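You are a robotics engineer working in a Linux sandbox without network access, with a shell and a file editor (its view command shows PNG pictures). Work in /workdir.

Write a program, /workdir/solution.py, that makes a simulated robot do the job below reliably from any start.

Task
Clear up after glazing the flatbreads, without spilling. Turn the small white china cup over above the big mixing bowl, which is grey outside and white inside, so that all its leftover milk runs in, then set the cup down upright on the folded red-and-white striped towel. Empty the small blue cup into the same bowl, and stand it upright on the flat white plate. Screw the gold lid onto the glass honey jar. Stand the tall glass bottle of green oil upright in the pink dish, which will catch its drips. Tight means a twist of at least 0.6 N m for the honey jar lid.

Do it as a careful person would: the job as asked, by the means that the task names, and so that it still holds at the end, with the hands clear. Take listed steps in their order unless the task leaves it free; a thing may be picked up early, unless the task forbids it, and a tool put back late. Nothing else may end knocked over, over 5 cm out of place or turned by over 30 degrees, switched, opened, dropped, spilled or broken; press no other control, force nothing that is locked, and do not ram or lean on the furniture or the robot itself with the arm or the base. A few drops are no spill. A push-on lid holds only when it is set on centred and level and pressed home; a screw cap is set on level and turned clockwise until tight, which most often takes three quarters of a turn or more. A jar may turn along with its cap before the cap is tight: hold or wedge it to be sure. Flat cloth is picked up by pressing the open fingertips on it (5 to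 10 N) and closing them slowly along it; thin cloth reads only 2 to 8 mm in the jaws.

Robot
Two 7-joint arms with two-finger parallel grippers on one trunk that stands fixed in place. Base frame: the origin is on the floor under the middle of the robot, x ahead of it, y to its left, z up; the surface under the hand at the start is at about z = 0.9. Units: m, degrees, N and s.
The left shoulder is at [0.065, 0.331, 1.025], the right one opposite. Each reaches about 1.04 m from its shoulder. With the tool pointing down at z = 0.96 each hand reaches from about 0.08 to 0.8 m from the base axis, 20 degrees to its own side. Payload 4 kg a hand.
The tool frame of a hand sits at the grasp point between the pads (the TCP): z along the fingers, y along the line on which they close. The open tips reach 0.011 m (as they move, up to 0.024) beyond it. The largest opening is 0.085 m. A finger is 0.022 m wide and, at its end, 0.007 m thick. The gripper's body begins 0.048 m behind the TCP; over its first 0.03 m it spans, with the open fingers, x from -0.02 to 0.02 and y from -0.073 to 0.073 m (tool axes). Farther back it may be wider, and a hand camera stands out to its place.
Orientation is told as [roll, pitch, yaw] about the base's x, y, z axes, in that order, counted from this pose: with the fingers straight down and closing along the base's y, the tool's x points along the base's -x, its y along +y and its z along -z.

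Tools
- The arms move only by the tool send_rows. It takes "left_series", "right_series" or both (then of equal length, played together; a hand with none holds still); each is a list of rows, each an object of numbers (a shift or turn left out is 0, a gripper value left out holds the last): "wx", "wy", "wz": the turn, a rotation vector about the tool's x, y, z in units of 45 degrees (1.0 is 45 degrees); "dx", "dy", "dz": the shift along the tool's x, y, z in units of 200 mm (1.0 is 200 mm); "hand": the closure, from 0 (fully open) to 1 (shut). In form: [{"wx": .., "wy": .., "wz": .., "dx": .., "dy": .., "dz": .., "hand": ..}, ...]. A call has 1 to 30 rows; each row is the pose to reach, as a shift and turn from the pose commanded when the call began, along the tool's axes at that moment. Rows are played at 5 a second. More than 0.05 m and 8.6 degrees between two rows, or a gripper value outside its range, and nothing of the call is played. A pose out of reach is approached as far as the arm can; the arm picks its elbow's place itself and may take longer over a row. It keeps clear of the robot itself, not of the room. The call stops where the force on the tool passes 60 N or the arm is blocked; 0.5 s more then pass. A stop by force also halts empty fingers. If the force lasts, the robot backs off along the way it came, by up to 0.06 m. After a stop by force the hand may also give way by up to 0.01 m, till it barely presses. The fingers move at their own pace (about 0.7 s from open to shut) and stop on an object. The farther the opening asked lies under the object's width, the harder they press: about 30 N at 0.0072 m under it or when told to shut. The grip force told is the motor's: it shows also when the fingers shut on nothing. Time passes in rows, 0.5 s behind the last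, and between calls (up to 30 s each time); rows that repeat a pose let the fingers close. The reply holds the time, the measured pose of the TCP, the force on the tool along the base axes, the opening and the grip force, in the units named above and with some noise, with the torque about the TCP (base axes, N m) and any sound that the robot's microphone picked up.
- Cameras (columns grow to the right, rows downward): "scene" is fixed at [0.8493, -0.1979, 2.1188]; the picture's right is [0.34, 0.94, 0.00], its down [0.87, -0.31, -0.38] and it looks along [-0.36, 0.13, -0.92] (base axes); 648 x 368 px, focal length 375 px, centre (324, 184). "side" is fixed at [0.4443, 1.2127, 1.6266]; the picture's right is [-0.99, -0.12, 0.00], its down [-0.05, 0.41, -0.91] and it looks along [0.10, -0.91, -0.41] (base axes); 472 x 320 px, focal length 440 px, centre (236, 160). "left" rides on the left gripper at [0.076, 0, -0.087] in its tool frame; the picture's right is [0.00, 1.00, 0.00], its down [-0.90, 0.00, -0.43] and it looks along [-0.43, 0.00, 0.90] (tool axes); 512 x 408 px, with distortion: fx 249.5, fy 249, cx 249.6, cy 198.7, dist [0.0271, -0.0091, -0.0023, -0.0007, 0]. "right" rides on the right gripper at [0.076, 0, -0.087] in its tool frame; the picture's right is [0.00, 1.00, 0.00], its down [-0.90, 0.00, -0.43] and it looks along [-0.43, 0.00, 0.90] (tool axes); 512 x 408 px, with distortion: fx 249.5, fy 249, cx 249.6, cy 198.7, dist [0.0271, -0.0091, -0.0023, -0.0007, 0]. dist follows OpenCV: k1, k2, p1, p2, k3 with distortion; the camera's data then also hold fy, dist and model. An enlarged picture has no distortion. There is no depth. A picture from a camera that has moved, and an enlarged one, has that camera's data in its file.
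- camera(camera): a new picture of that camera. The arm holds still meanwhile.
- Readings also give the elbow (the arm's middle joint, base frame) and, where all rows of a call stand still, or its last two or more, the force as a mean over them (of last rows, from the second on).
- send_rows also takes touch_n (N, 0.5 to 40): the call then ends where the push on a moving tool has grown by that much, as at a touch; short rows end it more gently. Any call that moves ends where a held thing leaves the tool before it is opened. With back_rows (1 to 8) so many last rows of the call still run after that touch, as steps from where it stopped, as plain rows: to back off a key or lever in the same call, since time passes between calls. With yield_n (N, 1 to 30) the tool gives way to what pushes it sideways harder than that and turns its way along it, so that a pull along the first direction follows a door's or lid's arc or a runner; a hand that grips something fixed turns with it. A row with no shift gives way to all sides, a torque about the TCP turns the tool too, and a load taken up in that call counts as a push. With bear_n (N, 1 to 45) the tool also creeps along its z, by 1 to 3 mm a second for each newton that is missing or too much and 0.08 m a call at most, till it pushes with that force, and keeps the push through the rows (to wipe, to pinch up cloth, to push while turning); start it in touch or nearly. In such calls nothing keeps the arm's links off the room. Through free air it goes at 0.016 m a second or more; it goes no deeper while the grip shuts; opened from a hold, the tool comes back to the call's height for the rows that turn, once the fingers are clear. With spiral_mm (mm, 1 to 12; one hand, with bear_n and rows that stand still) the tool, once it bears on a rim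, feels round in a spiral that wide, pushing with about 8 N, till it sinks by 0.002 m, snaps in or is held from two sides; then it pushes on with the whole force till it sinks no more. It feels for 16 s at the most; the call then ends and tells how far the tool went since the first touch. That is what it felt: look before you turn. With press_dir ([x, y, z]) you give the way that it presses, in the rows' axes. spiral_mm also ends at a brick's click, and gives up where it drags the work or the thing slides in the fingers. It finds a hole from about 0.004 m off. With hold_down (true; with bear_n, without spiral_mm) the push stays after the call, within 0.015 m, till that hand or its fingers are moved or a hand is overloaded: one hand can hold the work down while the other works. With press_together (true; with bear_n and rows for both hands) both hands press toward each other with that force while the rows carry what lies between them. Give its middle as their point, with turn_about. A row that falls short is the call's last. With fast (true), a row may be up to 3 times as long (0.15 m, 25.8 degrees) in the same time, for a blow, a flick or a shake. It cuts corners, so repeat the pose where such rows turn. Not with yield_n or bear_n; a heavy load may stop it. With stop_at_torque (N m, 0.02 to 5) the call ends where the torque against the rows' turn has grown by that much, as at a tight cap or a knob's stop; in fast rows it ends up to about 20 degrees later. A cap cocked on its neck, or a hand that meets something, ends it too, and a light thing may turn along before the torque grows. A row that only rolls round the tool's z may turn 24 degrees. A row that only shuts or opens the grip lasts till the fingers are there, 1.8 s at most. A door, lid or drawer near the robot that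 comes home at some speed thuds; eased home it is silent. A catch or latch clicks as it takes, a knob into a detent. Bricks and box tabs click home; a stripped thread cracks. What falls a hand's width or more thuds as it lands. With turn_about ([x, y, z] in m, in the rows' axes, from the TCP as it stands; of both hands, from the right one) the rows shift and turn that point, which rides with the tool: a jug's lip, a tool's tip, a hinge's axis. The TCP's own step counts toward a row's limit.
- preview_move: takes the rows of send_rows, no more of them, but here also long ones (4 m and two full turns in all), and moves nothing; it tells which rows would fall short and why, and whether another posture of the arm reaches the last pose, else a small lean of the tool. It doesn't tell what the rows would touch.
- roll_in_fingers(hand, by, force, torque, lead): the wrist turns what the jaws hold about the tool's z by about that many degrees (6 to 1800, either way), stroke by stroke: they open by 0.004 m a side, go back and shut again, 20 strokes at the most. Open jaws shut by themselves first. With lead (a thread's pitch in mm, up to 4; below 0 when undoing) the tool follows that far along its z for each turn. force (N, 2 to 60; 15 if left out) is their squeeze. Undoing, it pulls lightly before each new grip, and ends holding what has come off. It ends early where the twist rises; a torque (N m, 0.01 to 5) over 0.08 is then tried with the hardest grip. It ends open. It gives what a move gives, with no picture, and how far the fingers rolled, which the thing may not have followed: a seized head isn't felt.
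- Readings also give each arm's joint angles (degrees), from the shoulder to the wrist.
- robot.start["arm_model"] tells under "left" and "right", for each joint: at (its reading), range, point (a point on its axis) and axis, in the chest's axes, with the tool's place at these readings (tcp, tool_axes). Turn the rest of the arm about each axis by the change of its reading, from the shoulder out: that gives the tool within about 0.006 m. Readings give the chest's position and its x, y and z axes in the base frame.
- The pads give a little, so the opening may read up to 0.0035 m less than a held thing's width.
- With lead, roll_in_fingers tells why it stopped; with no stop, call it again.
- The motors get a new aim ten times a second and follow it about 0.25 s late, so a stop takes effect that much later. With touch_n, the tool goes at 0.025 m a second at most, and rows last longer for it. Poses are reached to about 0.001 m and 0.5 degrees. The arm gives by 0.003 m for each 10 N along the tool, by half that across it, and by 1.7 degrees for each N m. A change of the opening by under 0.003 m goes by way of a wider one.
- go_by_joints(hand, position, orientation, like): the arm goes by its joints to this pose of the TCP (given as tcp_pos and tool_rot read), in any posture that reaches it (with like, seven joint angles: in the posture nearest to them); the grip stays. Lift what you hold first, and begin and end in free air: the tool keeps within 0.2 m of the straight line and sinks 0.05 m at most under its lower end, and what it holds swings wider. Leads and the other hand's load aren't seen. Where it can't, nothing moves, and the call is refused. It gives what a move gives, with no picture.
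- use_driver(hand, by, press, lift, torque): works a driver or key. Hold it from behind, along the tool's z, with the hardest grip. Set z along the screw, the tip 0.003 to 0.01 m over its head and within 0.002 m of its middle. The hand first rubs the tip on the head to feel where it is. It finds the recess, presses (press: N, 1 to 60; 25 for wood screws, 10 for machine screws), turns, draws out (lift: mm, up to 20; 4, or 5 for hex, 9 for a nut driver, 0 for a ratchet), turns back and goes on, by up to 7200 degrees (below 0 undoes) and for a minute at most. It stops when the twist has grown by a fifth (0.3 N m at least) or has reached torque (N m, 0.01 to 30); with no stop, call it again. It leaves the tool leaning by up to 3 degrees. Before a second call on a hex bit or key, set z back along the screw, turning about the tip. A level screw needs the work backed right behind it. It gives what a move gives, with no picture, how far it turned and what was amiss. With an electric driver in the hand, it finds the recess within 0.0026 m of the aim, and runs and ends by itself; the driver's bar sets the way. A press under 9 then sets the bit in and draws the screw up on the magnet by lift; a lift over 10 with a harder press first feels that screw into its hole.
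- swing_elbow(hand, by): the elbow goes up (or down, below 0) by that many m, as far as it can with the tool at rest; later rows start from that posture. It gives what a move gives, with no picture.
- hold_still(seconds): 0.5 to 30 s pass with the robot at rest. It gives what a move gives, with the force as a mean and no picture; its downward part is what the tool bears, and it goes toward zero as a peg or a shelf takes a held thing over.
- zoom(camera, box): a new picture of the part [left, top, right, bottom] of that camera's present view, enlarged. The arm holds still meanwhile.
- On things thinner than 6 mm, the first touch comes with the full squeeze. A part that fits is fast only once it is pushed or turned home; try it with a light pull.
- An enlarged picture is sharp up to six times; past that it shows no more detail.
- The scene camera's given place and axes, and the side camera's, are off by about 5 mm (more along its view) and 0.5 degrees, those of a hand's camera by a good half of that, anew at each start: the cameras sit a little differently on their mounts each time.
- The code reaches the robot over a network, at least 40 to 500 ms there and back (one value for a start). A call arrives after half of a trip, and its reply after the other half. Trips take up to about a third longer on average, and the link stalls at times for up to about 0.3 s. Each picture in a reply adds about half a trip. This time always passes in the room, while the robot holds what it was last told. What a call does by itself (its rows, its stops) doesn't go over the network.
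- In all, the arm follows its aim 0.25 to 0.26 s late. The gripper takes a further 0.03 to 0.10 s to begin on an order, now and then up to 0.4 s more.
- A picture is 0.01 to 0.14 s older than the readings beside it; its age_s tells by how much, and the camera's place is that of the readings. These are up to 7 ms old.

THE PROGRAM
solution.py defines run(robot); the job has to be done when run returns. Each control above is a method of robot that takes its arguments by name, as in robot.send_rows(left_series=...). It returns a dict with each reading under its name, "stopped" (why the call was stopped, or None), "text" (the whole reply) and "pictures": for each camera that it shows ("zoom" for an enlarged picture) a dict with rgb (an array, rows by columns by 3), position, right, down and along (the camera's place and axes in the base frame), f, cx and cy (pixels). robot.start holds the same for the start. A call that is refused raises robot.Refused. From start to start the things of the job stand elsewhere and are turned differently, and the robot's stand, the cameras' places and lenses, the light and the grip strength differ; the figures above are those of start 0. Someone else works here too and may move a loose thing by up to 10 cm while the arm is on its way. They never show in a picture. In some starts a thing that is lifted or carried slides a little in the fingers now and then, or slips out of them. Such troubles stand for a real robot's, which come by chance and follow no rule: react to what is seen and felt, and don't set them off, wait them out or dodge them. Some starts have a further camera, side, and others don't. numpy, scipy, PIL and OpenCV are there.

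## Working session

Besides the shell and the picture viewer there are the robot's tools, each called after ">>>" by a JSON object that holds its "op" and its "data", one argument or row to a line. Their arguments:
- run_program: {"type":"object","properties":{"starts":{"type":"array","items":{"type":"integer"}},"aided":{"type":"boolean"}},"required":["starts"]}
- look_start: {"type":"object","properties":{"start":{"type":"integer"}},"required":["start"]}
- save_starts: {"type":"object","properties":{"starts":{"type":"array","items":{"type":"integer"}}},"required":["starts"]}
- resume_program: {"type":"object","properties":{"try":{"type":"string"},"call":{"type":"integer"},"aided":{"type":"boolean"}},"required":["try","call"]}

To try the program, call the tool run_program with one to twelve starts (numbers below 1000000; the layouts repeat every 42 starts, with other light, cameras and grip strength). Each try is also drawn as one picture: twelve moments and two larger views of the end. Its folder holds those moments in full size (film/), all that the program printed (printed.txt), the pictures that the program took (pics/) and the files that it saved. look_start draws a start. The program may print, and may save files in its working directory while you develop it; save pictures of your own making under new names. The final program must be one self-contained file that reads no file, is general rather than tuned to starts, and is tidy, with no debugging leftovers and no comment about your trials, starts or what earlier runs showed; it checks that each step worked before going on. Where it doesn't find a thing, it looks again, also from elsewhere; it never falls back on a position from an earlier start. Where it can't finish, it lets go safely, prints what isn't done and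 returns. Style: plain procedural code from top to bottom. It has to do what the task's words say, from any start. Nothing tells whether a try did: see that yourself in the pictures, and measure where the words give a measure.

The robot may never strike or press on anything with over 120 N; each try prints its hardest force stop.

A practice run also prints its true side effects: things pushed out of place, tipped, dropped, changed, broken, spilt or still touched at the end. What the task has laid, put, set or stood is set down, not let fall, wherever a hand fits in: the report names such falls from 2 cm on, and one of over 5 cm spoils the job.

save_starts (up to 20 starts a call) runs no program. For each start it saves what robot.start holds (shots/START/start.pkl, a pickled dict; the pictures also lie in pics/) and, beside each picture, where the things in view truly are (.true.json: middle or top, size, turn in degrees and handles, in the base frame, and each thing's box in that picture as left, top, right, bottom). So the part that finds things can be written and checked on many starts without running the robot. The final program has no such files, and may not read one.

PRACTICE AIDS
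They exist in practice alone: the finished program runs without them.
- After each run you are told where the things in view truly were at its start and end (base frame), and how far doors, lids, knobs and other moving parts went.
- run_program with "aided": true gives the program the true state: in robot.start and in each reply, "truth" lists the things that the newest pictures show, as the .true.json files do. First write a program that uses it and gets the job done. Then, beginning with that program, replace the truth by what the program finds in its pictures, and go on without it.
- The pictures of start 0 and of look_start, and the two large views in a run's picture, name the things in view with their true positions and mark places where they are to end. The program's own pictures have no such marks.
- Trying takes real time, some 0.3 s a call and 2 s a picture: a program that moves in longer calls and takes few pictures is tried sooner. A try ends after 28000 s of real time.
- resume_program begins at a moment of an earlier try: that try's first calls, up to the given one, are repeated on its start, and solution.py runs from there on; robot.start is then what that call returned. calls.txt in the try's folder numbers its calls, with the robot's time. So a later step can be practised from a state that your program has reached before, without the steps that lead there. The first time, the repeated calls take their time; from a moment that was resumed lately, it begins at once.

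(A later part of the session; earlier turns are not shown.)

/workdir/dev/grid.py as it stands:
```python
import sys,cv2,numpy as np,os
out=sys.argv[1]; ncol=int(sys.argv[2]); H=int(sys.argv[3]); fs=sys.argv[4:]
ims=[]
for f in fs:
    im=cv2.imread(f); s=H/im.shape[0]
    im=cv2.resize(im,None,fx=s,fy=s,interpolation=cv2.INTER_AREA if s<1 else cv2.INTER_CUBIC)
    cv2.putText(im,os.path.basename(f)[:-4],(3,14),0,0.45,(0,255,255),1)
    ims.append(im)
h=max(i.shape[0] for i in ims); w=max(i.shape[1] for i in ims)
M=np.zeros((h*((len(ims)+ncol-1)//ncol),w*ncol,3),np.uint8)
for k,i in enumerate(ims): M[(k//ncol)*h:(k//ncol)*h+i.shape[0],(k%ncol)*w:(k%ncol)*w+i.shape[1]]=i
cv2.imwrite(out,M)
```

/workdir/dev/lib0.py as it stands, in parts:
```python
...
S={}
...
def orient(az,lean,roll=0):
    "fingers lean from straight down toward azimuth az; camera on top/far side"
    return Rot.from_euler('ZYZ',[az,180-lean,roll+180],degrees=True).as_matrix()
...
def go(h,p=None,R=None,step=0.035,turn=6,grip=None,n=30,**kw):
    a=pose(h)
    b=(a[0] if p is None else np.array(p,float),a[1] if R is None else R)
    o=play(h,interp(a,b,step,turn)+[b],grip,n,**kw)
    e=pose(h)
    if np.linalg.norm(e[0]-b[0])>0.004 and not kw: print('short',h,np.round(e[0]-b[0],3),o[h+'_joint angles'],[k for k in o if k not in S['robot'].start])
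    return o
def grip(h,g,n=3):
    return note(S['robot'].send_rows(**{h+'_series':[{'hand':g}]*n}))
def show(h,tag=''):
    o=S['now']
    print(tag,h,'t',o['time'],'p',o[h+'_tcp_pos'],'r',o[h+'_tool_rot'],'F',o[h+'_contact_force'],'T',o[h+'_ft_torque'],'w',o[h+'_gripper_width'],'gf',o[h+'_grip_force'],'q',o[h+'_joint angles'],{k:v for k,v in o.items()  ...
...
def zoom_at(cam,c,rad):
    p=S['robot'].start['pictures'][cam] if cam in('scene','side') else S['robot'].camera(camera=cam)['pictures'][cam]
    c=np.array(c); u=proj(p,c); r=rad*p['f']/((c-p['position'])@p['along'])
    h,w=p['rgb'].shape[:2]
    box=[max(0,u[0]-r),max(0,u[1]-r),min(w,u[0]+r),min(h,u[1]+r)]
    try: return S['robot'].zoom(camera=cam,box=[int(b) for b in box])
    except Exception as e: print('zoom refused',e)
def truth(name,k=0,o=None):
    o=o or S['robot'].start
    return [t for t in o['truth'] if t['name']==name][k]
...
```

>>> {"op": "run_program", "data": {
  "starts": [1],
  "aided": true
}}

```text
start 1: the program crashed; ended at 2 s after 5 calls; force stops 0; side effects: none; picture: runs/006_start1/film.png
truly, at the start (base frame, m): ramekin middle [0.286, 0.123, 0.923], turned -86.0 degrees; stoneware mixing bowl middle [0.709, -0.246, 0.962], turned -5.0 degrees; folded tea towel middle [0.318, -0.054, 0.908], turned 60.0 degrees; ramekin middle [0.596, 0.16, 0.923], turned 0.0 degrees; side plate middle [0.854, 0.062, 0.91], turned 70.0 degrees; honey jar middle [0.309, -0.288, 0.948], turned 77.0 degrees; olive oil bottle middle [0.68, 0.369, 1.096], turned -110.0 degrees; deep dish middle [0.865, 0.324, 0.92], turned -176.0 degrees; honey jar lid middle [0.244, -0.2, 0.907], turned 180.0 degrees; red dough scraper middle [0.311, 0.366, 0.903], turned -177.0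 degrees
truly, at the end (base frame, m): ramekin middle [0.286, 0.123, 0.923], turned -86.0 degrees; stoneware mixing bowl middle [0.709, -0.246, 0.962], turned -5.0 degrees; folded tea towel middle [0.318, -0.054, 0.908], turned 60.0 degrees; ramekin middle [0.596, 0.16, 0.923], turned 0.0 degrees; side plate middle [0.854, 0.062, 0.91], turned 70.0 degrees; honey jar middle [0.309, -0.288, 0.948], turned 77.0 degrees; olive oil bottle middle [0.68, 0.369, 1.096], turned -110.0 degrees; deep dish middle [0.865, 0.324, 0.92], turned -176.0 degrees; honey jar lid middle [0.244, -0.2, 0.907], turned 180.0 degrees; red dough scraper middle [0.311, 0.366, 0.903], turned -177.0 degrees
[8.592990582998206e-31, 1.2722218725854067e-14, 7.84067264101324e-47] [1.2722218725854067e-14, 45.00000000000003, 180.0]
Traceback (most recent call last):
  File "solution.py", line 62, in run
    try: main(robot)
         ~~~~^^^^^^^
  File "solution.py", line 70, in main
    go('left',[0.34,0.3,1.3],orient(90,0),n=5); show('left')
    ~~^^^^^^^^^^^^^^^^^^^^^^^^^^^^^^^^^^^^^^^^
  File "solution.py", line 38, in go
    o=play(h,interp(a,b,step,turn)+[b],grip,n,**kw)
  File "solution.py", line 32, in play
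    o=note(S['robot'].send_rows(**{h+'_series':rows(h,ps[i:i+n],grip)},**kw))
           ~~~~~~~~~~~~~~~~~~~~^^^^^^^^^^^^^^^^^^^^^^^^^^^^^^^^^^^^^^^^^^^^^
Refused: row 1 steps farther than a row can; nothing moved
```

```bash
cd /workdir; sed -i "s/orient(90,0)/orient(270,0)/" dev/e1.py; cat dev/lib0.py dev/e1.py > solution.py
```

```text
(no output)
```

>>> {"op": "run_program", "data": {
  "starts": [1],
  "aided": true
}}

```text
start 1: the program crashed; ended at 3 s after 6 calls; force stops 0; side effects: none; picture: runs/007_start1/film.png
truly, at the start (base frame, m): ramekin middle [0.286, 0.123, 0.923], turned -86.0 degrees; stoneware mixing bowl middle [0.709, -0.246, 0.962], turned -5.0 degrees; folded tea towel middle [0.318, -0.054, 0.908], turned 60.0 degrees; ramekin middle [0.596, 0.16, 0.923], turned 0.0 degrees; side plate middle [0.854, 0.062, 0.91], turned 70.0 degrees; honey jar middle [0.309, -0.288, 0.948], turned 77.0 degrees; olive oil bottle middle [0.68, 0.369, 1.096], turned -110.0 degrees; deep dish middle [0.865, 0.324, 0.92], turned -176.0 degrees; honey jar lid middle [0.244, -0.2, 0.907], turned 180.0 degrees; red dough scraper middle [0.311, 0.366, 0.903], turned -177.0 degrees
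truly, at the end (base frame, m): ramekin middle [0.286, 0.123, 0.923], turned -86.0 degrees; stoneware mixing bowl middle [0.709, -0.246, 0.962], turned -5.0 degrees; folded tea towel middle [0.318, -0.054, 0.908], turned 60.0 degrees; ramekin middle [0.596, 0.16, 0.923], turned 0.0 degrees; side plate middle [0.854, 0.062, 0.91], turned 70.0 degrees; honey jar middle [0.309, -0.288, 0.948], turned 77.0 degrees; olive oil bottle middle [0.68, 0.369, 1.096], turned -110.0 degrees; deep dish middle [0.865, 0.324, 0.92], turned -176.0 degrees; honey jar lid middle [0.244, -0.2, 0.907], turned 180.0 degrees; red dough scraper middle [0.311, 0.366, 0.903], turned -177.0 degrees
[8.592990582998206e-31, 1.2722218725854067e-14, 7.84067264101324e-47] [1.2722218725854067e-14, 45.00000000000003, 180.0]
Traceback (most recent call last):
  File "solution.py", line 62, in run
    try: main(robot)
         ~~~~^^^^^^^
  File "solution.py", line 70, in main
    go('left',[0.34,0.3,1.3],orient(270,0),n=5); show('left')
    ~~^^^^^^^^^^^^^^^^^^^^^^^^^^^^^^^^^^^^^^^^^
  File "solution.py", line 38, in go
    o=play(h,interp(a,b,step,turn)+[b],grip,n,**kw)
  File "solution.py", line 32, in play
    o=note(S['robot'].send_rows(**{h+'_series':rows(h,ps[i:i+n],grip)},**kw))
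           ~~~~~~~~~~~~~~~~~~~~^^^^^^^^^^^^^^^^^^^^^^^^^^^^^^^^^^^^^^^^^^^^^
Refused: row 1 steps farther than a row can; nothing moved
```

```bash
cd /workdir; ls runs/006_start1 runs/007_start1; python3 - <<'E'
import pickle,glob
for r in ('006','007'):
  for f in glob.glob(f'runs/{r}_start1/**/log.pkl',recursive=True):
    for o in pickle.load(open(f,'rb')): print({k:v for k,v in o.items() if ('left' in k and 'force' not in k and 'torque' not in k) or k in('time','stopped')})
E
```

```text
runs/006_start1:
calls.txt
film
film.png
log.pkl
pics
printed.txt
solution.py

runs/007_start1:
calls.txt
film
film.png
log.pkl
pics
printed.txt
solution.py
{'stopped': None, 'time': 0.0, 'left_tcp_pos': [0.3442, 0.1519, 1.2759], 'left_tool_rot': [0.0, 0.0, 0.0], 'left_gripper_width': 0.0851, 'left_joint angles': [25.5, 7.9, -8.3, 55.0, 1.3, 117.2, 146.9], 'left_elbow': [0.1137, 0.3097, 1.4426]}
{'stopped': None, 'time': 1.8, 'left_tcp_pos': [0.3435, 0.1904, 1.2815], 'left_tool_rot': [0.0, -0.2, -22.1], 'left_gripper_width': 0.0851, 'left_joint angles': [24.3, 5.1, -2.1, 57.0, 0.2, 117.7, 175.9], 'left_elbow': [0.0949, 0.3195, 1.445], 'left hand out of reach, approached as far as the arm can': 'row 5 (row 5: joint 6, 7 at its end (1 is at the shoulder); short by 0.009 m and 6.0 degrees)', "left joints allow a turn about the tool's z of": [0.0, -350.0]}
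{'stopped': None, 'time': 0.0, 'left_tcp_pos': [0.3442, 0.1519, 1.2759], 'left_tool_rot': [0.0, 0.0, 0.0], 'left_gripper_width': 0.0851, 'left_joint angles': [25.5, 7.9, -8.3, 55.0, 1.3, 117.2, 146.9], 'left_elbow': [0.1137, 0.3097, 1.4426]}
{'stopped': None, 'time': 1.9, 'left_tcp_pos': [0.3431, 0.2029, 1.2826], 'left_tool_rot': [-0.4, -0.2, 30.0], 'left_gripper_width': 0.0851, 'left_joint angles': [21.2, 4.3, -3.2, 57.7, 0.2, 117.6, 125.7], 'left_elbow': [0.0899, 0.3235, 1.445], "left joints allow a turn about the tool's z of": [0.0, 0.0]}
{'stopped': None, 'time': 2.7, 'left_tcp_pos': [0.3432, 0.2026, 1.2825], 'left_tool_rot': [-0.4, -0.2, 29.9], 'left_gripper_width': 0.0851, 'left_joint angles': [21.2, 4.3, -3.2, 57.7, 0.2, 117.6, 125.8], 'left_elbow': [0.0899, 0.3235, 1.445], 'left hand out of reach, approached as far as the arm can': 'row 1 (row 1: joint 6 at its end (1 is at the shoulder); short by 0.01 m and 6.0 degrees)', "left joints allow a turn about the tool's z of": [50.0, -300.0]}
```

```bash
cd /workdir; cat > dev/kin0.py <<'E'
def chain(h,q):
    m=S['model'][h]; q=np.atleast_2d(q); n=len(q)
    R=np.broadcast_to(np.eye(3),(n,3,3)); t=np.zeros((n,3))
    pts=np.empty((n,7,3)); axs=np.empty((n,7,3))
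    for j in range(7):
        pts[:,j]=R@m['point'][j]+t; axs[:,j]=R@m['axis'][j]
        a=(q[:,j]-m['at'][j])[:,None,None]; K=m['K'][j]
        R=R@(np.eye(3)+np.sin(a)*K+(1-np.cos(a))*(K@K))
        t=pts[:,j]-R@m['point'][j]
    return R@m['tcp']+t,R@m['tool'],pts,axs
def load_model(st):
    C=np.array(st['chest axes']).T; c=np.array(st['chest position']); S['model']={}
    for h,m in st['arm_model'].items():
        ax=np.array(m['axis'])@C.T; ax/=np.linalg.norm(ax,axis=1)[:,None]
        S['model'][h]=dict(point=np.array(m['point'])@C.T+c,axis=ax,at=np.radians(m['at']),range=np.radians(m['range']),
            K=[np.cross(np.eye(3),a) for a in ax],tcp=C@m['tcp']+c,tool=Rot.from_matrix(C@np.array(m['tool_axes']).T).as_matrix())
def ik(h,q,p,R,it=4,W=np.ones(7),lam=1e-4):
    q=np.array(np.atleast_2d(q),float); rg=S['model'][h]['range']
    for _ in range(it):
        P,Q,pts,axs=chain(h,q)
        e=np.concatenate([p-P,0.3*Rot.from_matrix(R@Q.transpose(0,2,1)).as_rotvec()],1)
        J=np.concatenate([np.cross(axs,P[:,None]-pts),0.3*axs],2).transpose(0,2,1)
        JW=J*W
        dq=(JW.transpose(0,2,1)@np.linalg.solve(JW@J.transpose(0,2,1)+lam*np.eye(6),e[...,None]))[...,0]
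        dq*=np.minimum(1,0.3/(np.abs(dq).max(1)+1e-9))[:,None]
        q=np.clip(q+dq,rg[:,0],rg[:,1])
    return q,np.linalg.norm(e,axis=1)
E
cat > dev/e1.py <<'E'
def main(robot):
    bottle=np.array(truth('olive oil bottle')['centre']); blue=np.array(truth('ramekin',1)['centre']); jar=np.array(truth('honey jar')['centre']); lid=np.array(truth('honey jar lid')['centre'])
    zoom_at('side',[*bottle[:2],1.23],0.07)
    zoom_at('side',[*bottle[:2],1.13],0.09)
    zoom_at('side',[*bottle[:2],0.97],0.09)
    go('left',[0.36,0.25,1.2],orient(270,0),n=5); show('left')
    go('left',[0.38,0.3,1.2],orient(0,0),n=5); show('left')
    go('left',[0.42,0.05,1.15],orient(-90,65),n=5); show('left')
    go('right',[0.42,-0.25,1.15],orient(180,0),n=5); show('right')
    robot.camera(camera='left')
    go('right',[0.42,-0.25,1.15],orient(270,0),n=5); show('right')
    robot.camera(camera='left')
    grip('right',1); show('right')
    robot.camera(camera='left')
    robot.camera(camera='right')
    zoom_at('side',[0.42,-0.25,1.3],0.25)
    grip('right',0)
    go('right',[jar[0],jar[1],1.06],orient(270,0),n=5); show('right')
    robot.camera(camera='right')
    go('right',[lid[0],lid[1],1.06],orient(270,0),n=5); show('right')
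    robot.camera(camera='right')
    go('left',[0.5,0.16,1.1],orient(-15,55),n=5); show('left')
    go('left',[0.53,0.16,0.99],orient(-15,55),n=5); show('left')
    robot.camera(camera='left')
    zoom_at('left',blue,0.06)
    robot.camera(camera='side')
    robot.camera(camera='scene')
    go('left',[0.5,0.16,1.15],orient(-15,55),n=5); show('left')
    go('left',[0.65,-0.1,1.15],orient(-35,55),n=5); show('left')
    go('left',[0.65,-0.1,1.15],orient(-35,70,90),n=5); show('left')
    go('left',[0.65,-0.1,1.15],orient(-35,85,160),n=5); show('left')
    go('left',[0.65,-0.1,1.15],orient(-35,70,90),n=5); show('left')
    go('left',[0.65,-0.1,1.15],orient(-35,55),n=5); show('left')
    go('left',[0.85,0.06,1.0],orient(-20,55),n=5); show('left')
    go('left',[0.5,0.1,1.1],orient(-60,55),n=5); show('left')
    go('left',[0.32,0.1,1.05],orient(-100,55),n=5); show('left')
    go('left',[0.32,0.1,1.05],orient(-40,55),n=5); show('left')
E
cat dev/lib0.py dev/kin0.py dev/e1.py > solution.py
```

```text
(no output)
```

>>> {"op": "run_program", "data": {
  "starts": [1],
  "aided": true
}}

```text
start 1: the program crashed; ended at 25 s after 22 calls; force stops 0; side effects: none; picture: runs/008_start1/film.png
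truly, at the start (base frame, m): ramekin middle [0.286, 0.123, 0.923], turned -86.0 degrees; stoneware mixing bowl middle [0.709, -0.246, 0.962], turned -5.0 degrees; folded tea towel middle [0.318, -0.054, 0.908], turned 60.0 degrees; ramekin middle [0.596, 0.16, 0.923], turned 0.0 degrees; side plate middle [0.854, 0.062, 0.91], turned 70.0 degrees; honey jar middle [0.309, -0.288, 0.948], turned 77.0 degrees; olive oil bottle middle [0.68, 0.369, 1.096], turned -110.0 degrees; deep dish middle [0.865, 0.324, 0.92], turned -176.0 degrees; honey jar lid middle [0.244, -0.2, 0.907], turned 180.0 degrees; red dough scraper middle [0.311, 0.366, 0.903], turned -177.0 degrees
truly, at the end (base frame, m): ramekin middle [0.286, 0.123, 0.923], turned -86.0 degrees; stoneware mixing bowl middle [0.709, -0.246, 0.962], turned -5.0 degrees; folded tea towel middle [0.318, -0.054, 0.908], turned 60.0 degrees; ramekin middle [0.596, 0.16, 0.923], turned 0.0 degrees; side plate middle [0.854, 0.062, 0.91], turned 70.0 degrees; honey jar middle [0.309, -0.288, 0.948], turned 77.0 degrees; olive oil bottle middle [0.68, 0.369, 1.096], turned -110.0 degrees; deep dish middle [0.865, 0.324, 0.92], turned -176.0 degrees; honey jar lid middle [0.244, -0.2, 0.907], turned 180.0 degrees; red dough scraper middle [0.311, 0.366, 0.903], turned -177.0 degrees
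 left t 5.7 p [0.3599, 0.249, 1.1996] r [0.0, -0.2, 90.1] F [0.0, 0.2, 0.0] T [-0.02, 0.0, -0.01] w 0.0851 gf 0.1 q [16.9, 0.4, 1.9, 78.0, 0.2, 101.7, 74.9] {}
 left t 11.1 p [0.3808, 0.2992, 1.1995] r [0.0, -0.2, 179.9] F [-0.7, 0.2, 0.5] T [0.04, -0.01, 0.01] w 0.0851 gf 0.1 q [12.0, 1.9, 7.1, 76.5, -0.2, 101.8, -4.8] {}
 left t 17.1 p [0.4183, 0.0495, 1.1511] r [0.7, 65.2, 90.6] F [-0.5, -0.8, 0.1] T [0.0, 0.02, 0.04] w 0.0851 gf 0.1 q [12.9, 11.7, 15.7, 108.4, -69.8, 81.6, 118.6] {}
 right t 19.6 p [0.4217, -0.2495, 1.1505] r [0.0, 0.0, -0.1] F [0.3, 0.3, 0.5] T [0.01, 0.0, 0.02] w 0.0853 gf 0.1 q [9.7, 7.8, -3.2, 78.9, 0.4, 93.3, 167.1] {}
Traceback (most recent call last):
  File "solution.py", line 62, in run
    try: main(robot)
         ~~~~^^^^^^^
  File "solution.py", line 101, in main
    go('right',[0.42,-0.25,1.15],orient(270,0),n=5); show('right')
    ~~^^^^^^^^^^^^^^^^^^^^^^^^^^^^^^^^^^^^^^^^^^^^^
  File "solution.py", line 38, in go
    o=play(h,interp(a,b,step,turn)+[b],grip,n,**kw)
  File "solution.py", line 32, in play
    o=note(S['robot'].send_rows(**{h+'_series':rows(h,ps[i:i+n],grip)},**kw))
           ~~~~~~~~~~~~~~~~~~~~^^^^^^^^^^^^^^^^^^^^^^^^^^^^^^^^^^^^^^^^^^^^^
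Refused: row 1 steps farther than a row can; nothing moved
```

```bash
cd /workdir; sed -i "/go('right'/s/orient(270,0)/orient(90,0)/" dev/e1.py; cat dev/lib0.py dev/kin0.py dev/e1.py > solution.py
```

```text
(no output)
```

>>> {"op": "run_program", "data": {
  "starts": [1],
  "aided": true
}}

```text
start 1: the program crashed; ended at 84 s after 70 calls; force stops 0; side effects: none; picture: runs/009_start1/film.png
truly, at the start (base frame, m): ramekin middle [0.286, 0.123, 0.923], turned -86.0 degrees; stoneware mixing bowl middle [0.709, -0.246, 0.962], turned -5.0 degrees; folded tea towel middle [0.318, -0.054, 0.908], turned 60.0 degrees; ramekin middle [0.596, 0.16, 0.923], turned 0.0 degrees; side plate middle [0.854, 0.062, 0.91], turned 70.0 degrees; honey jar middle [0.309, -0.288, 0.948], turned 77.0 degrees; olive oil bottle middle [0.68, 0.369, 1.096], turned -110.0 degrees; deep dish middle [0.865, 0.324, 0.92], turned -176.0 degrees; honey jar lid middle [0.244, -0.2, 0.907], turned 180.0 degrees; red dough scraper middle [0.311, 0.366, 0.903], turned -177.0 degrees
truly, at the end (base frame, m): ramekin middle [0.286, 0.123, 0.923], turned -86.0 degrees; stoneware mixing bowl middle [0.709, -0.246, 0.962], turned -5.0 degrees; folded tea towel middle [0.318, -0.054, 0.908], turned 60.0 degrees; ramekin middle [0.596, 0.16, 0.923], turned 0.0 degrees; side plate middle [0.854, 0.062, 0.91], turned 70.0 degrees; honey jar middle [0.309, -0.288, 0.948], turned 77.0 degrees; olive oil bottle middle [0.68, 0.369, 1.096], turned -110.0 degrees; deep dish middle [0.865, 0.324, 0.92], turned -176.0 degrees; honey jar lid middle [0.244, -0.2, 0.907], turned 180.0 degrees; red dough scraper middle [0.311, 0.366, 0.903], turned -177.0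 degrees
0.3, 55.0, 144.3] F [-0.3, -1.0, 0.4] T [0.02, -0.01, 0.01] w 0.0851 gf 0.1 q [-113.5, -32.8, -124.2, 79.3, -63.0, 34.7, 45.5] {}
 left t 56.2 p [0.6503, -0.1002, 1.1495] r [-70.0, -0.1, 54.9] F [-0.7, -1.1, 0.6] T [0.0, 0.0, -0.05] w 0.0851 gf 0.0 q [-141.4, -23.4, -172.8, 96.2, 21.9, -10.3, 66.9] {}
 left t 60.5 p [0.6503, -0.1006, 1.1503] r [-75.7, -69.3, 41.4] F [0.7, -0.5, 0.4] T [-0.02, 0.01, 0.0] w 0.0851 gf 0.0 q [-110.2, -38.3, -124.8, 105.1, 21.2, -44.1, 114.0] {}
 left t 64.9 p [0.6504, -0.0999, 1.1489] r [-70.1, 0.0, 54.6] F [-0.1, -1.1, 0.8] T [-0.01, -0.01, -0.04] w 0.0851 gf 0.1 q [-136.1, -23.9, -165.1, 96.2, 35.3, -12.1, 51.4] {}
 left t 70.5 p [0.6496, -0.1007, 1.1502] r [0.2, 54.9, 145.1] F [0.3, -1.4, 0.0] T [-0.03, -0.01, 0.01] w 0.0851 gf 0.0 q [-132.9, -25.4, -159.1, 80.0, -28.9, 22.9, 23.6] {}
short left [ 0.003  0.006 -0.001] [-147.6, -49.7, -145.0, 70.3, -79.9, 24.2, 62.9] ["left joints allow a turn about the tool's z of"]
 left t 73.6 p [0.8532, 0.0658, 0.9986] r [0.2, 55.1, 160.2] F [0.7, -0.1, 0.7] T [-0.04, 0.02, -0.01] w 0.0851 gf 0.2 q [-147.6, -49.7, -145.0, 70.3, -79.9, 24.2, 62.9] {}
 left t 77.8 p [0.5007, 0.0999, 1.0995] r [0.0, 54.8, 119.9] F [0.4, 0.7, 0.4] T [0.01, 0.06, 0.01] w 0.0851 gf 0.0 q [-145.5, -9.0, -138.3, 114.4, -72.3, 57.9, 107.5] {}
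 left t 80.6 p [0.3198, 0.1015, 1.0507] r [0.2, 55.0, 79.8] F [0.6, -1.6, 0.1] T [-0.01, 0.0, 0.02] w 0.0851 gf 0.0 q [-151.5, -13.5, -136.5, 121.2, -55.9, 87.9, 139.9] {}
Traceback (most recent call last):
  File "solution.py", line 62, in run
    try: main(robot)
         ~~~~^^^^^^^
  File "solution.py", line 127, in main
    go('left',[0.32,0.1,1.05],orient(-40,55),n=5); show('left')
    ~~^^^^^^^^^^^^^^^^^^^^^^^^^^^^^^^^^^^^^^^^^^^
  File "solution.py", line 38, in go
    o=play(h,interp(a,b,step,turn)+[b],grip,n,**kw)
  File "solution.py", line 32, in play
    o=note(S['robot'].send_rows(**{h+'_series':rows(h,ps[i:i+n],grip)},**kw))
           ~~~~~~~~~~~~~~~~~~~~^^^^^^^^^^^^^^^^^^^^^^^^^^^^^^^^^^^^^^^^^^^^^
Refused: row 1 steps farther than a row can; nothing moved
```

```bash
cd /workdir; python3 - <<'E'
import pickle,glob
for o in pickle.load(open('runs/009_start1/log.pkl','rb')): 
    print(o['time'],o['left_tcp_pos'],o['left_tool_rot'],o['left_joint angles'],o['left_elbow'],[(k,v) for k,v in o.items() if 'reach' in k or 'posture' in k or 'swung' in k])
E
ls runs/009_start1/pics; python3 dev/grid.py v/a.png 4 408 runs/009_start1/pics/00[1-9]*.png runs/009_start1/pics/01*.png
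```

```text
0.0 [0.3442, 0.1519, 1.2759] [0.0, 0.0, 0.0] [25.5, 7.9, -8.3, 55.0, 1.3, 117.2, 146.9] [0.1137, 0.3097, 1.4426] []
1.8 [0.3498, 0.1863, 1.2516] [0.1, 0.2, 30.1] [22.5, 4.6, -4.1, 63.6, 0.2, 112.0, 123.4] [0.0919, 0.3215, 1.445] []
3.4 [0.3542, 0.217, 1.2243] [0.0, 0.0, 60.0] [19.9, 1.9, -0.9, 71.8, 0.1, 106.4, 99.2] [0.075, 0.3313, 1.4464] []
4.9 [0.359, 0.2484, 1.2013] [0.0, 0.1, 89.9] [16.9, 0.3, 2.0, 77.7, -0.1, 102.0, 75.2] [0.0632, 0.3352, 1.4482] []
5.7 [0.36, 0.2504, 1.2006] [0.0, 0.1, 89.7] [16.7, 0.3, 2.2, 77.9, -0.1, 101.8, 75.7] [0.0642, 0.3339, 1.4439] []
7.2 [0.3671, 0.2654, 1.1994] [-0.2, 0.0, 118.3] [15.2, 0.6, 3.5, 77.8, 0.1, 101.4, 50.0] [0.0657, 0.3336, 1.444] []
8.8 [0.3728, 0.2811, 1.1992] [-0.1, 0.1, 146.0] [13.6, 0.9, 5.0, 77.5, 0.0, 101.4, 25.4] [0.0693, 0.3328, 1.4443] []
10.3 [0.3785, 0.2987, 1.2005] [0.0, 0.0, 174.6] [12.0, 1.5, 6.9, 76.7, -0.2, 101.8, 0.3] [0.0727, 0.3352, 1.4436] []
11.3 [0.3801, 0.2986, 1.1997] [0.0, 0.1, 179.8] [12.0, 1.7, 6.9, 76.6, -0.2, 101.7, -5.0] [0.0725, 0.3318, 1.4487] []
12.9 [0.3895, 0.2303, 1.1857] [11.2, 16.3, 159.2] [11.9, -5.9, 8.1, 89.7, -14.7, 84.0, 18.6] [0.0201, 0.3411, 1.4407] []
14.4 [0.4044, 0.1596, 1.1708] [16.5, 35.5, 139.1] [13.7, -6.2, 13.8, 101.7, -36.0, 71.9, 54.2] [0.0191, 0.3475, 1.4424] []
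16.0 [0.4152, 0.0928, 1.1601] [13.2, 55.0, 114.9] [13.8, 2.7, 17.9, 108.4, -59.8, 74.9, 96.2] [0.0853, 0.3301, 1.4453] []
17.3 [0.4184, 0.0489, 1.1514] [0.1, 65.2, 90.0] [12.8, 11.7, 15.5, 108.4, -69.8, 81.5, 118.7] [0.1482, 0.3141, 1.4363] []
18.9 [0.4183, 0.0491, 1.1512] [0.2, 65.2, 90.1] [12.8, 11.6, 15.6, 108.5, -69.8, 81.5, 118.7] [0.1482, 0.3141, 1.4363] []
19.8 [0.4183, 0.0491, 1.1512] [0.2, 65.2, 90.1] [12.8, 11.6, 15.6, 108.5, -69.8, 81.5, 118.7] [0.1482, 0.3141, 1.4363] []
21.5 [0.4184, 0.049, 1.1511] [0.2, 65.2, 90.2] [12.8, 11.6, 15.6, 108.5, -69.8, 81.5, 118.7] [0.1482, 0.3141, 1.4363] []
23.0 [0.4185, 0.0492, 1.1511] [0.2, 65.2, 90.1] [12.7, 11.7, 15.6, 108.5, -69.8, 81.5, 118.8] [0.1482, 0.3141, 1.4363] []
24.6 [0.4185, 0.0492, 1.1511] [0.2, 65.2, 90.1] [12.7, 11.7, 15.6, 108.5, -69.8, 81.5, 118.7] [0.1482, 0.3141, 1.4363] []
25.4 [0.4186, 0.0492, 1.1511] [0.2, 65.2, 90.2] [12.7, 11.7, 15.6, 108.5, -69.8, 81.5, 118.8] [0.1482, 0.3141, 1.4363] []
27.4 [0.4185, 0.0492, 1.1511] [0.2, 65.2, 90.1] [12.7, 11.7, 15.6, 108.5, -69.8, 81.5, 118.8] [0.1482, 0.3141, 1.4363] []
29.6 [0.4185, 0.0492, 1.1511] [0.2, 65.2, 90.1] [12.7, 11.7, 15.6, 108.5, -69.8, 81.5, 118.8] [0.1482, 0.3141, 1.4363] []
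31.1 [0.4185, 0.0491, 1.151] [0.2, 65.2, 90.2] [12.7, 11.7, 15.6, 108.5, -69.8, 81.5, 118.8] [0.1441, 0.3172, 1.4354] []
31.9 [0.4185, 0.0492, 1.1511] [0.2, 65.2, 90.1] [12.7, 11.7, 15.6, 108.5, -69.8, 81.5, 118.7] [0.1483, 0.3159, 1.4367] []
33.5 [0.4185, 0.0492, 1.151] [0.2, 65.2, 90.2] [12.7, 11.7, 15.6, 108.5, -69.8, 81.5, 118.7] [0.1447, 0.3145, 1.4389] []
35.2 [0.4491, 0.0933, 1.1321] [3.7, 61.4, 121.9] [14.7, -1.1, 15.6, 122.9, -75.6, 53.7, 108.1] [0.054, 0.3383, 1.4456] []
36.8 [0.4808, 0.1334, 1.1114] [1.6, 57.0, 149.4] [18.6, -8.3, 2.8, 129.2, -76.7, 14.1, 84.9] [0.0037, 0.3531, 1.44] []
38.8 [0.5021, 0.1581, 1.0994] [0.2, 55.1, 165.1] [-38.4, -9.6, -56.2, 126.6, -36.4, 4.5, 28.3] [-0.0044, 0.292, 1.442] []
41.9 [0.5293, 0.1614, 0.9886] [0.2, 55.0, 165.1] [-129.2, -14.5, -142.4, 136.7, 14.3, -24.4, -19.8] [0.1185, 0.2349, 1.4295] []
45.3 [0.4994, 0.1591, 1.1517] [-0.1, 54.9, 164.7] [-41.0, -17.4, -50.1, 119.2, -41.7, 20.6, 33.1] [-0.043, 0.2501, 1.4236] []
46.1 [0.4999, 0.1599, 1.1495] [-0.1, 54.8, 164.8] [-40.9, -17.1, -50.2, 119.5, -41.8, 19.9, 33.3] [-0.0406, 0.2521, 1.4281] []
47.8 [0.5829, 0.0183, 1.1525] [0.0, 55.1, 154.4] [-95.5, -18.7, -110.4, 100.8, -51.7, 22.7, 40.2] [0.0605, 0.1888, 1.4235] []
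49.3 [0.6494, -0.1022, 1.1501] [-0.3, 55.0, 144.3] [-113.5, -32.8, -124.2, 79.3, -63.0, 34.7, 45.5] [0.1399, 0.1116, 1.376] []
50.9 [0.6501, -0.1015, 1.1481] [-40.2, 48.4, 99.5] [-114.6, -29.8, -132.6, 84.7, -62.4, 21.4, 76.3] [0.1345, 0.1287, 1.3892] []
52.5 [0.6497, -0.1019, 1.1492] [-60.4, 28.9, 73.4] [-130.7, -24.2, -160.3, 90.5, -66.3, 4.5, 116.9] [0.16, 0.1858, 1.4089] []
55.2 [0.6509, -0.0998, 1.1504] [-69.1, 5.1, 57.6] [-143.4, -23.2, -176.1, 95.6, 12.2, -8.2, 71.5] [0.1807, 0.2137, 1.4099] []
56.2 [0.6503, -0.1002, 1.1495] [-70.0, -0.1, 54.9] [-141.4, -23.4, -172.8, 96.2, 21.9, -10.3, 66.9] [0.178, 0.2119, 1.4108] []
57.7 [0.6502, -0.0989, 1.1496] [-74.1, -28.8, 49.8] [-119.5, -28.2, -143.8, 100.3, 21.5, -23.0, 85.1] [0.1458, 0.1454, 1.3934] []
59.3 [0.6499, -0.0995, 1.1499] [-76.0, -57.9, 44.2] [-112.0, -34.9, -129.8, 104.1, 20.7, -37.9, 106.9] [0.135, 0.0998, 1.3668] []
60.5 [0.6503, -0.1006, 1.1503] [-75.7, -69.3, 41.4] [-110.2, -38.3, -124.8, 105.1, 21.2, -44.1, 114.0] [0.1378, 0.0784, 1.3517] []
62.0 [0.6496, -0.0998, 1.1501] [-75.9, -40.4, 48.2] [-114.9, -31.2, -136.5, 102.3, 20.1, -29.7, 94.0] [0.1353, 0.122, 1.3806] []
63.7 [0.6495, -0.1007, 1.1522] [-71.8, -11.4, 52.8] [-129.4, -24.8, -157.5, 97.4, 24.5, -14.6, 70.4] [0.1618, 0.1812, 1.4062] []
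64.9 [0.6504, -0.0999, 1.1489] [-70.1, 0.0, 54.6] [-136.1, -23.9, -165.1, 96.2, 35.3, -12.1, 51.4] [0.172, 0.1967, 1.4068] []
66.4 [0.6502, -0.0997, 1.1494] [-63.2, 24.2, 69.6] [-138.1, -23.3, -170.7, 92.2, 23.3, -0.9, 36.1] [0.1721, 0.2046, 1.4122] []
68.0 [0.651, -0.1003, 1.1483] [-45.5, 45.3, 92.9] [-142.2, -23.5, -176.4, 86.9, 9.1, 9.3, 23.8] [0.1821, 0.2133, 1.4076] []
69.5 [0.6499, -0.1003, 1.1499] [-9.0, 55.3, 135.3] [-134.0, -24.9, -162.1, 81.2, -22.7, 20.0, 23.7] [0.1746, 0.19, 1.4101] []
70.5 [0.6496, -0.1007, 1.1502] [0.2, 54.9, 145.1] [-132.9, -25.4, -159.1, 80.0, -28.9, 22.9, 23.6] [0.1706, 0.1862, 1.4022] []
72.0 [0.7611, -0.0131, 1.0663] [0.2, 54.9, 153.2] [-141.0, -37.0, -151.8, 78.4, -62.0, 21.1, 52.6] [0.2485, 0.1559, 1.3584] []
73.6 [0.8532, 0.0658, 0.9986] [0.2, 55.1, 160.2] [-147.6, -49.7, -145.0, 70.3, -79.9, 24.2, 62.9] [0.3222, 0.1438, 1.2932] []
75.3 [0.6903, 0.0779, 1.0491] [-0.7, 55.1, 141.5] [-144.6, -29.7, -141.9, 98.2, -91.8, 39.8, 98.3] [0.2231, 0.1943, 1.3883] []
76.9 [0.5327, 0.0973, 1.0897] [0.5, 55.4, 124.2] [-147.0, -12.6, -140.1, 113.1, -77.3, 55.4, 108.2] [0.1328, 0.2648, 1.4338] []
77.8 [0.5007, 0.0999, 1.0995] [0.0, 54.8, 119.9] [-145.5, -9.0, -138.3, 114.4, -72.3, 57.9, 107.5] [0.1077, 0.276, 1.4411] []
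79.4 [0.3734, 0.0971, 1.0639] [-0.4, 54.9, 91.2] [-148.5, -12.4, -133.7, 119.6, -62.4, 82.2, 131.4] [0.1308, 0.2667, 1.4377] []
80.6 [0.3198, 0.1015, 1.0507] [0.2, 55.0, 79.8] [-151.5, -13.5, -136.5, 121.2, -55.9, 87.9, 139.9] [0.1408, 0.2699, 1.4324] []
82.1 [0.3168, 0.1024, 1.0501] [0.8, 55.2, 107.8] [-141.7, 6.7, -135.2, 138.6, -64.9, 56.8, 122.8] [0.016, 0.3449, 1.4441] []
83.7 [0.3204, 0.1012, 1.0503] [-0.5, 54.7, 122.3] [-123.0, 20.3, -140.1, 145.0, -72.0, 22.5, 105.7] [-0.0321, 0.4406, 1.4245] [('left hand out of reach, approached as far as the arm can', 'row 4 (row 4: joint 4 at its end (1 is at the shoulder); short by 0.002 m and 6.0 degrees)')]
000_left.json
000_left.png
000_right.json
000_right.png
000_scene.json
000_scene.png
000_side.json
000_side.png
001_zoom.json
001_zoom.png
002_zoom.json
002_zoom.png
003_zoom.json
003_zoom.png
021_left.json
021_left.png
027_left.json
027_left.png
029_left.json
029_left.png
030_right.json
030_right.png
031_zoom.json
031_zoom.png
036_right.json
036_right.png
038_right.json
038_right.png
045_left.json
045_left.png
046_left.json
046_left.png
047_zoom.json
047_zoom.png
048_side.json
048_side.png
049_scene.json
049_scene.png[ WARN:0@0.039] global loadsave.cpp:275 findDecoder imread_('runs/009_start1/pics/01*.png'): can't open/read file: check file path/integrity
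Traceback (most recent call last):
  File "/workdir/dev/grid.py", line 5, in <module>
    im=cv2.imread(f); s=H/im.shape[0]
                          ^^^^^^^^
AttributeError: 'NoneType' object has no attribute 'shape'
```

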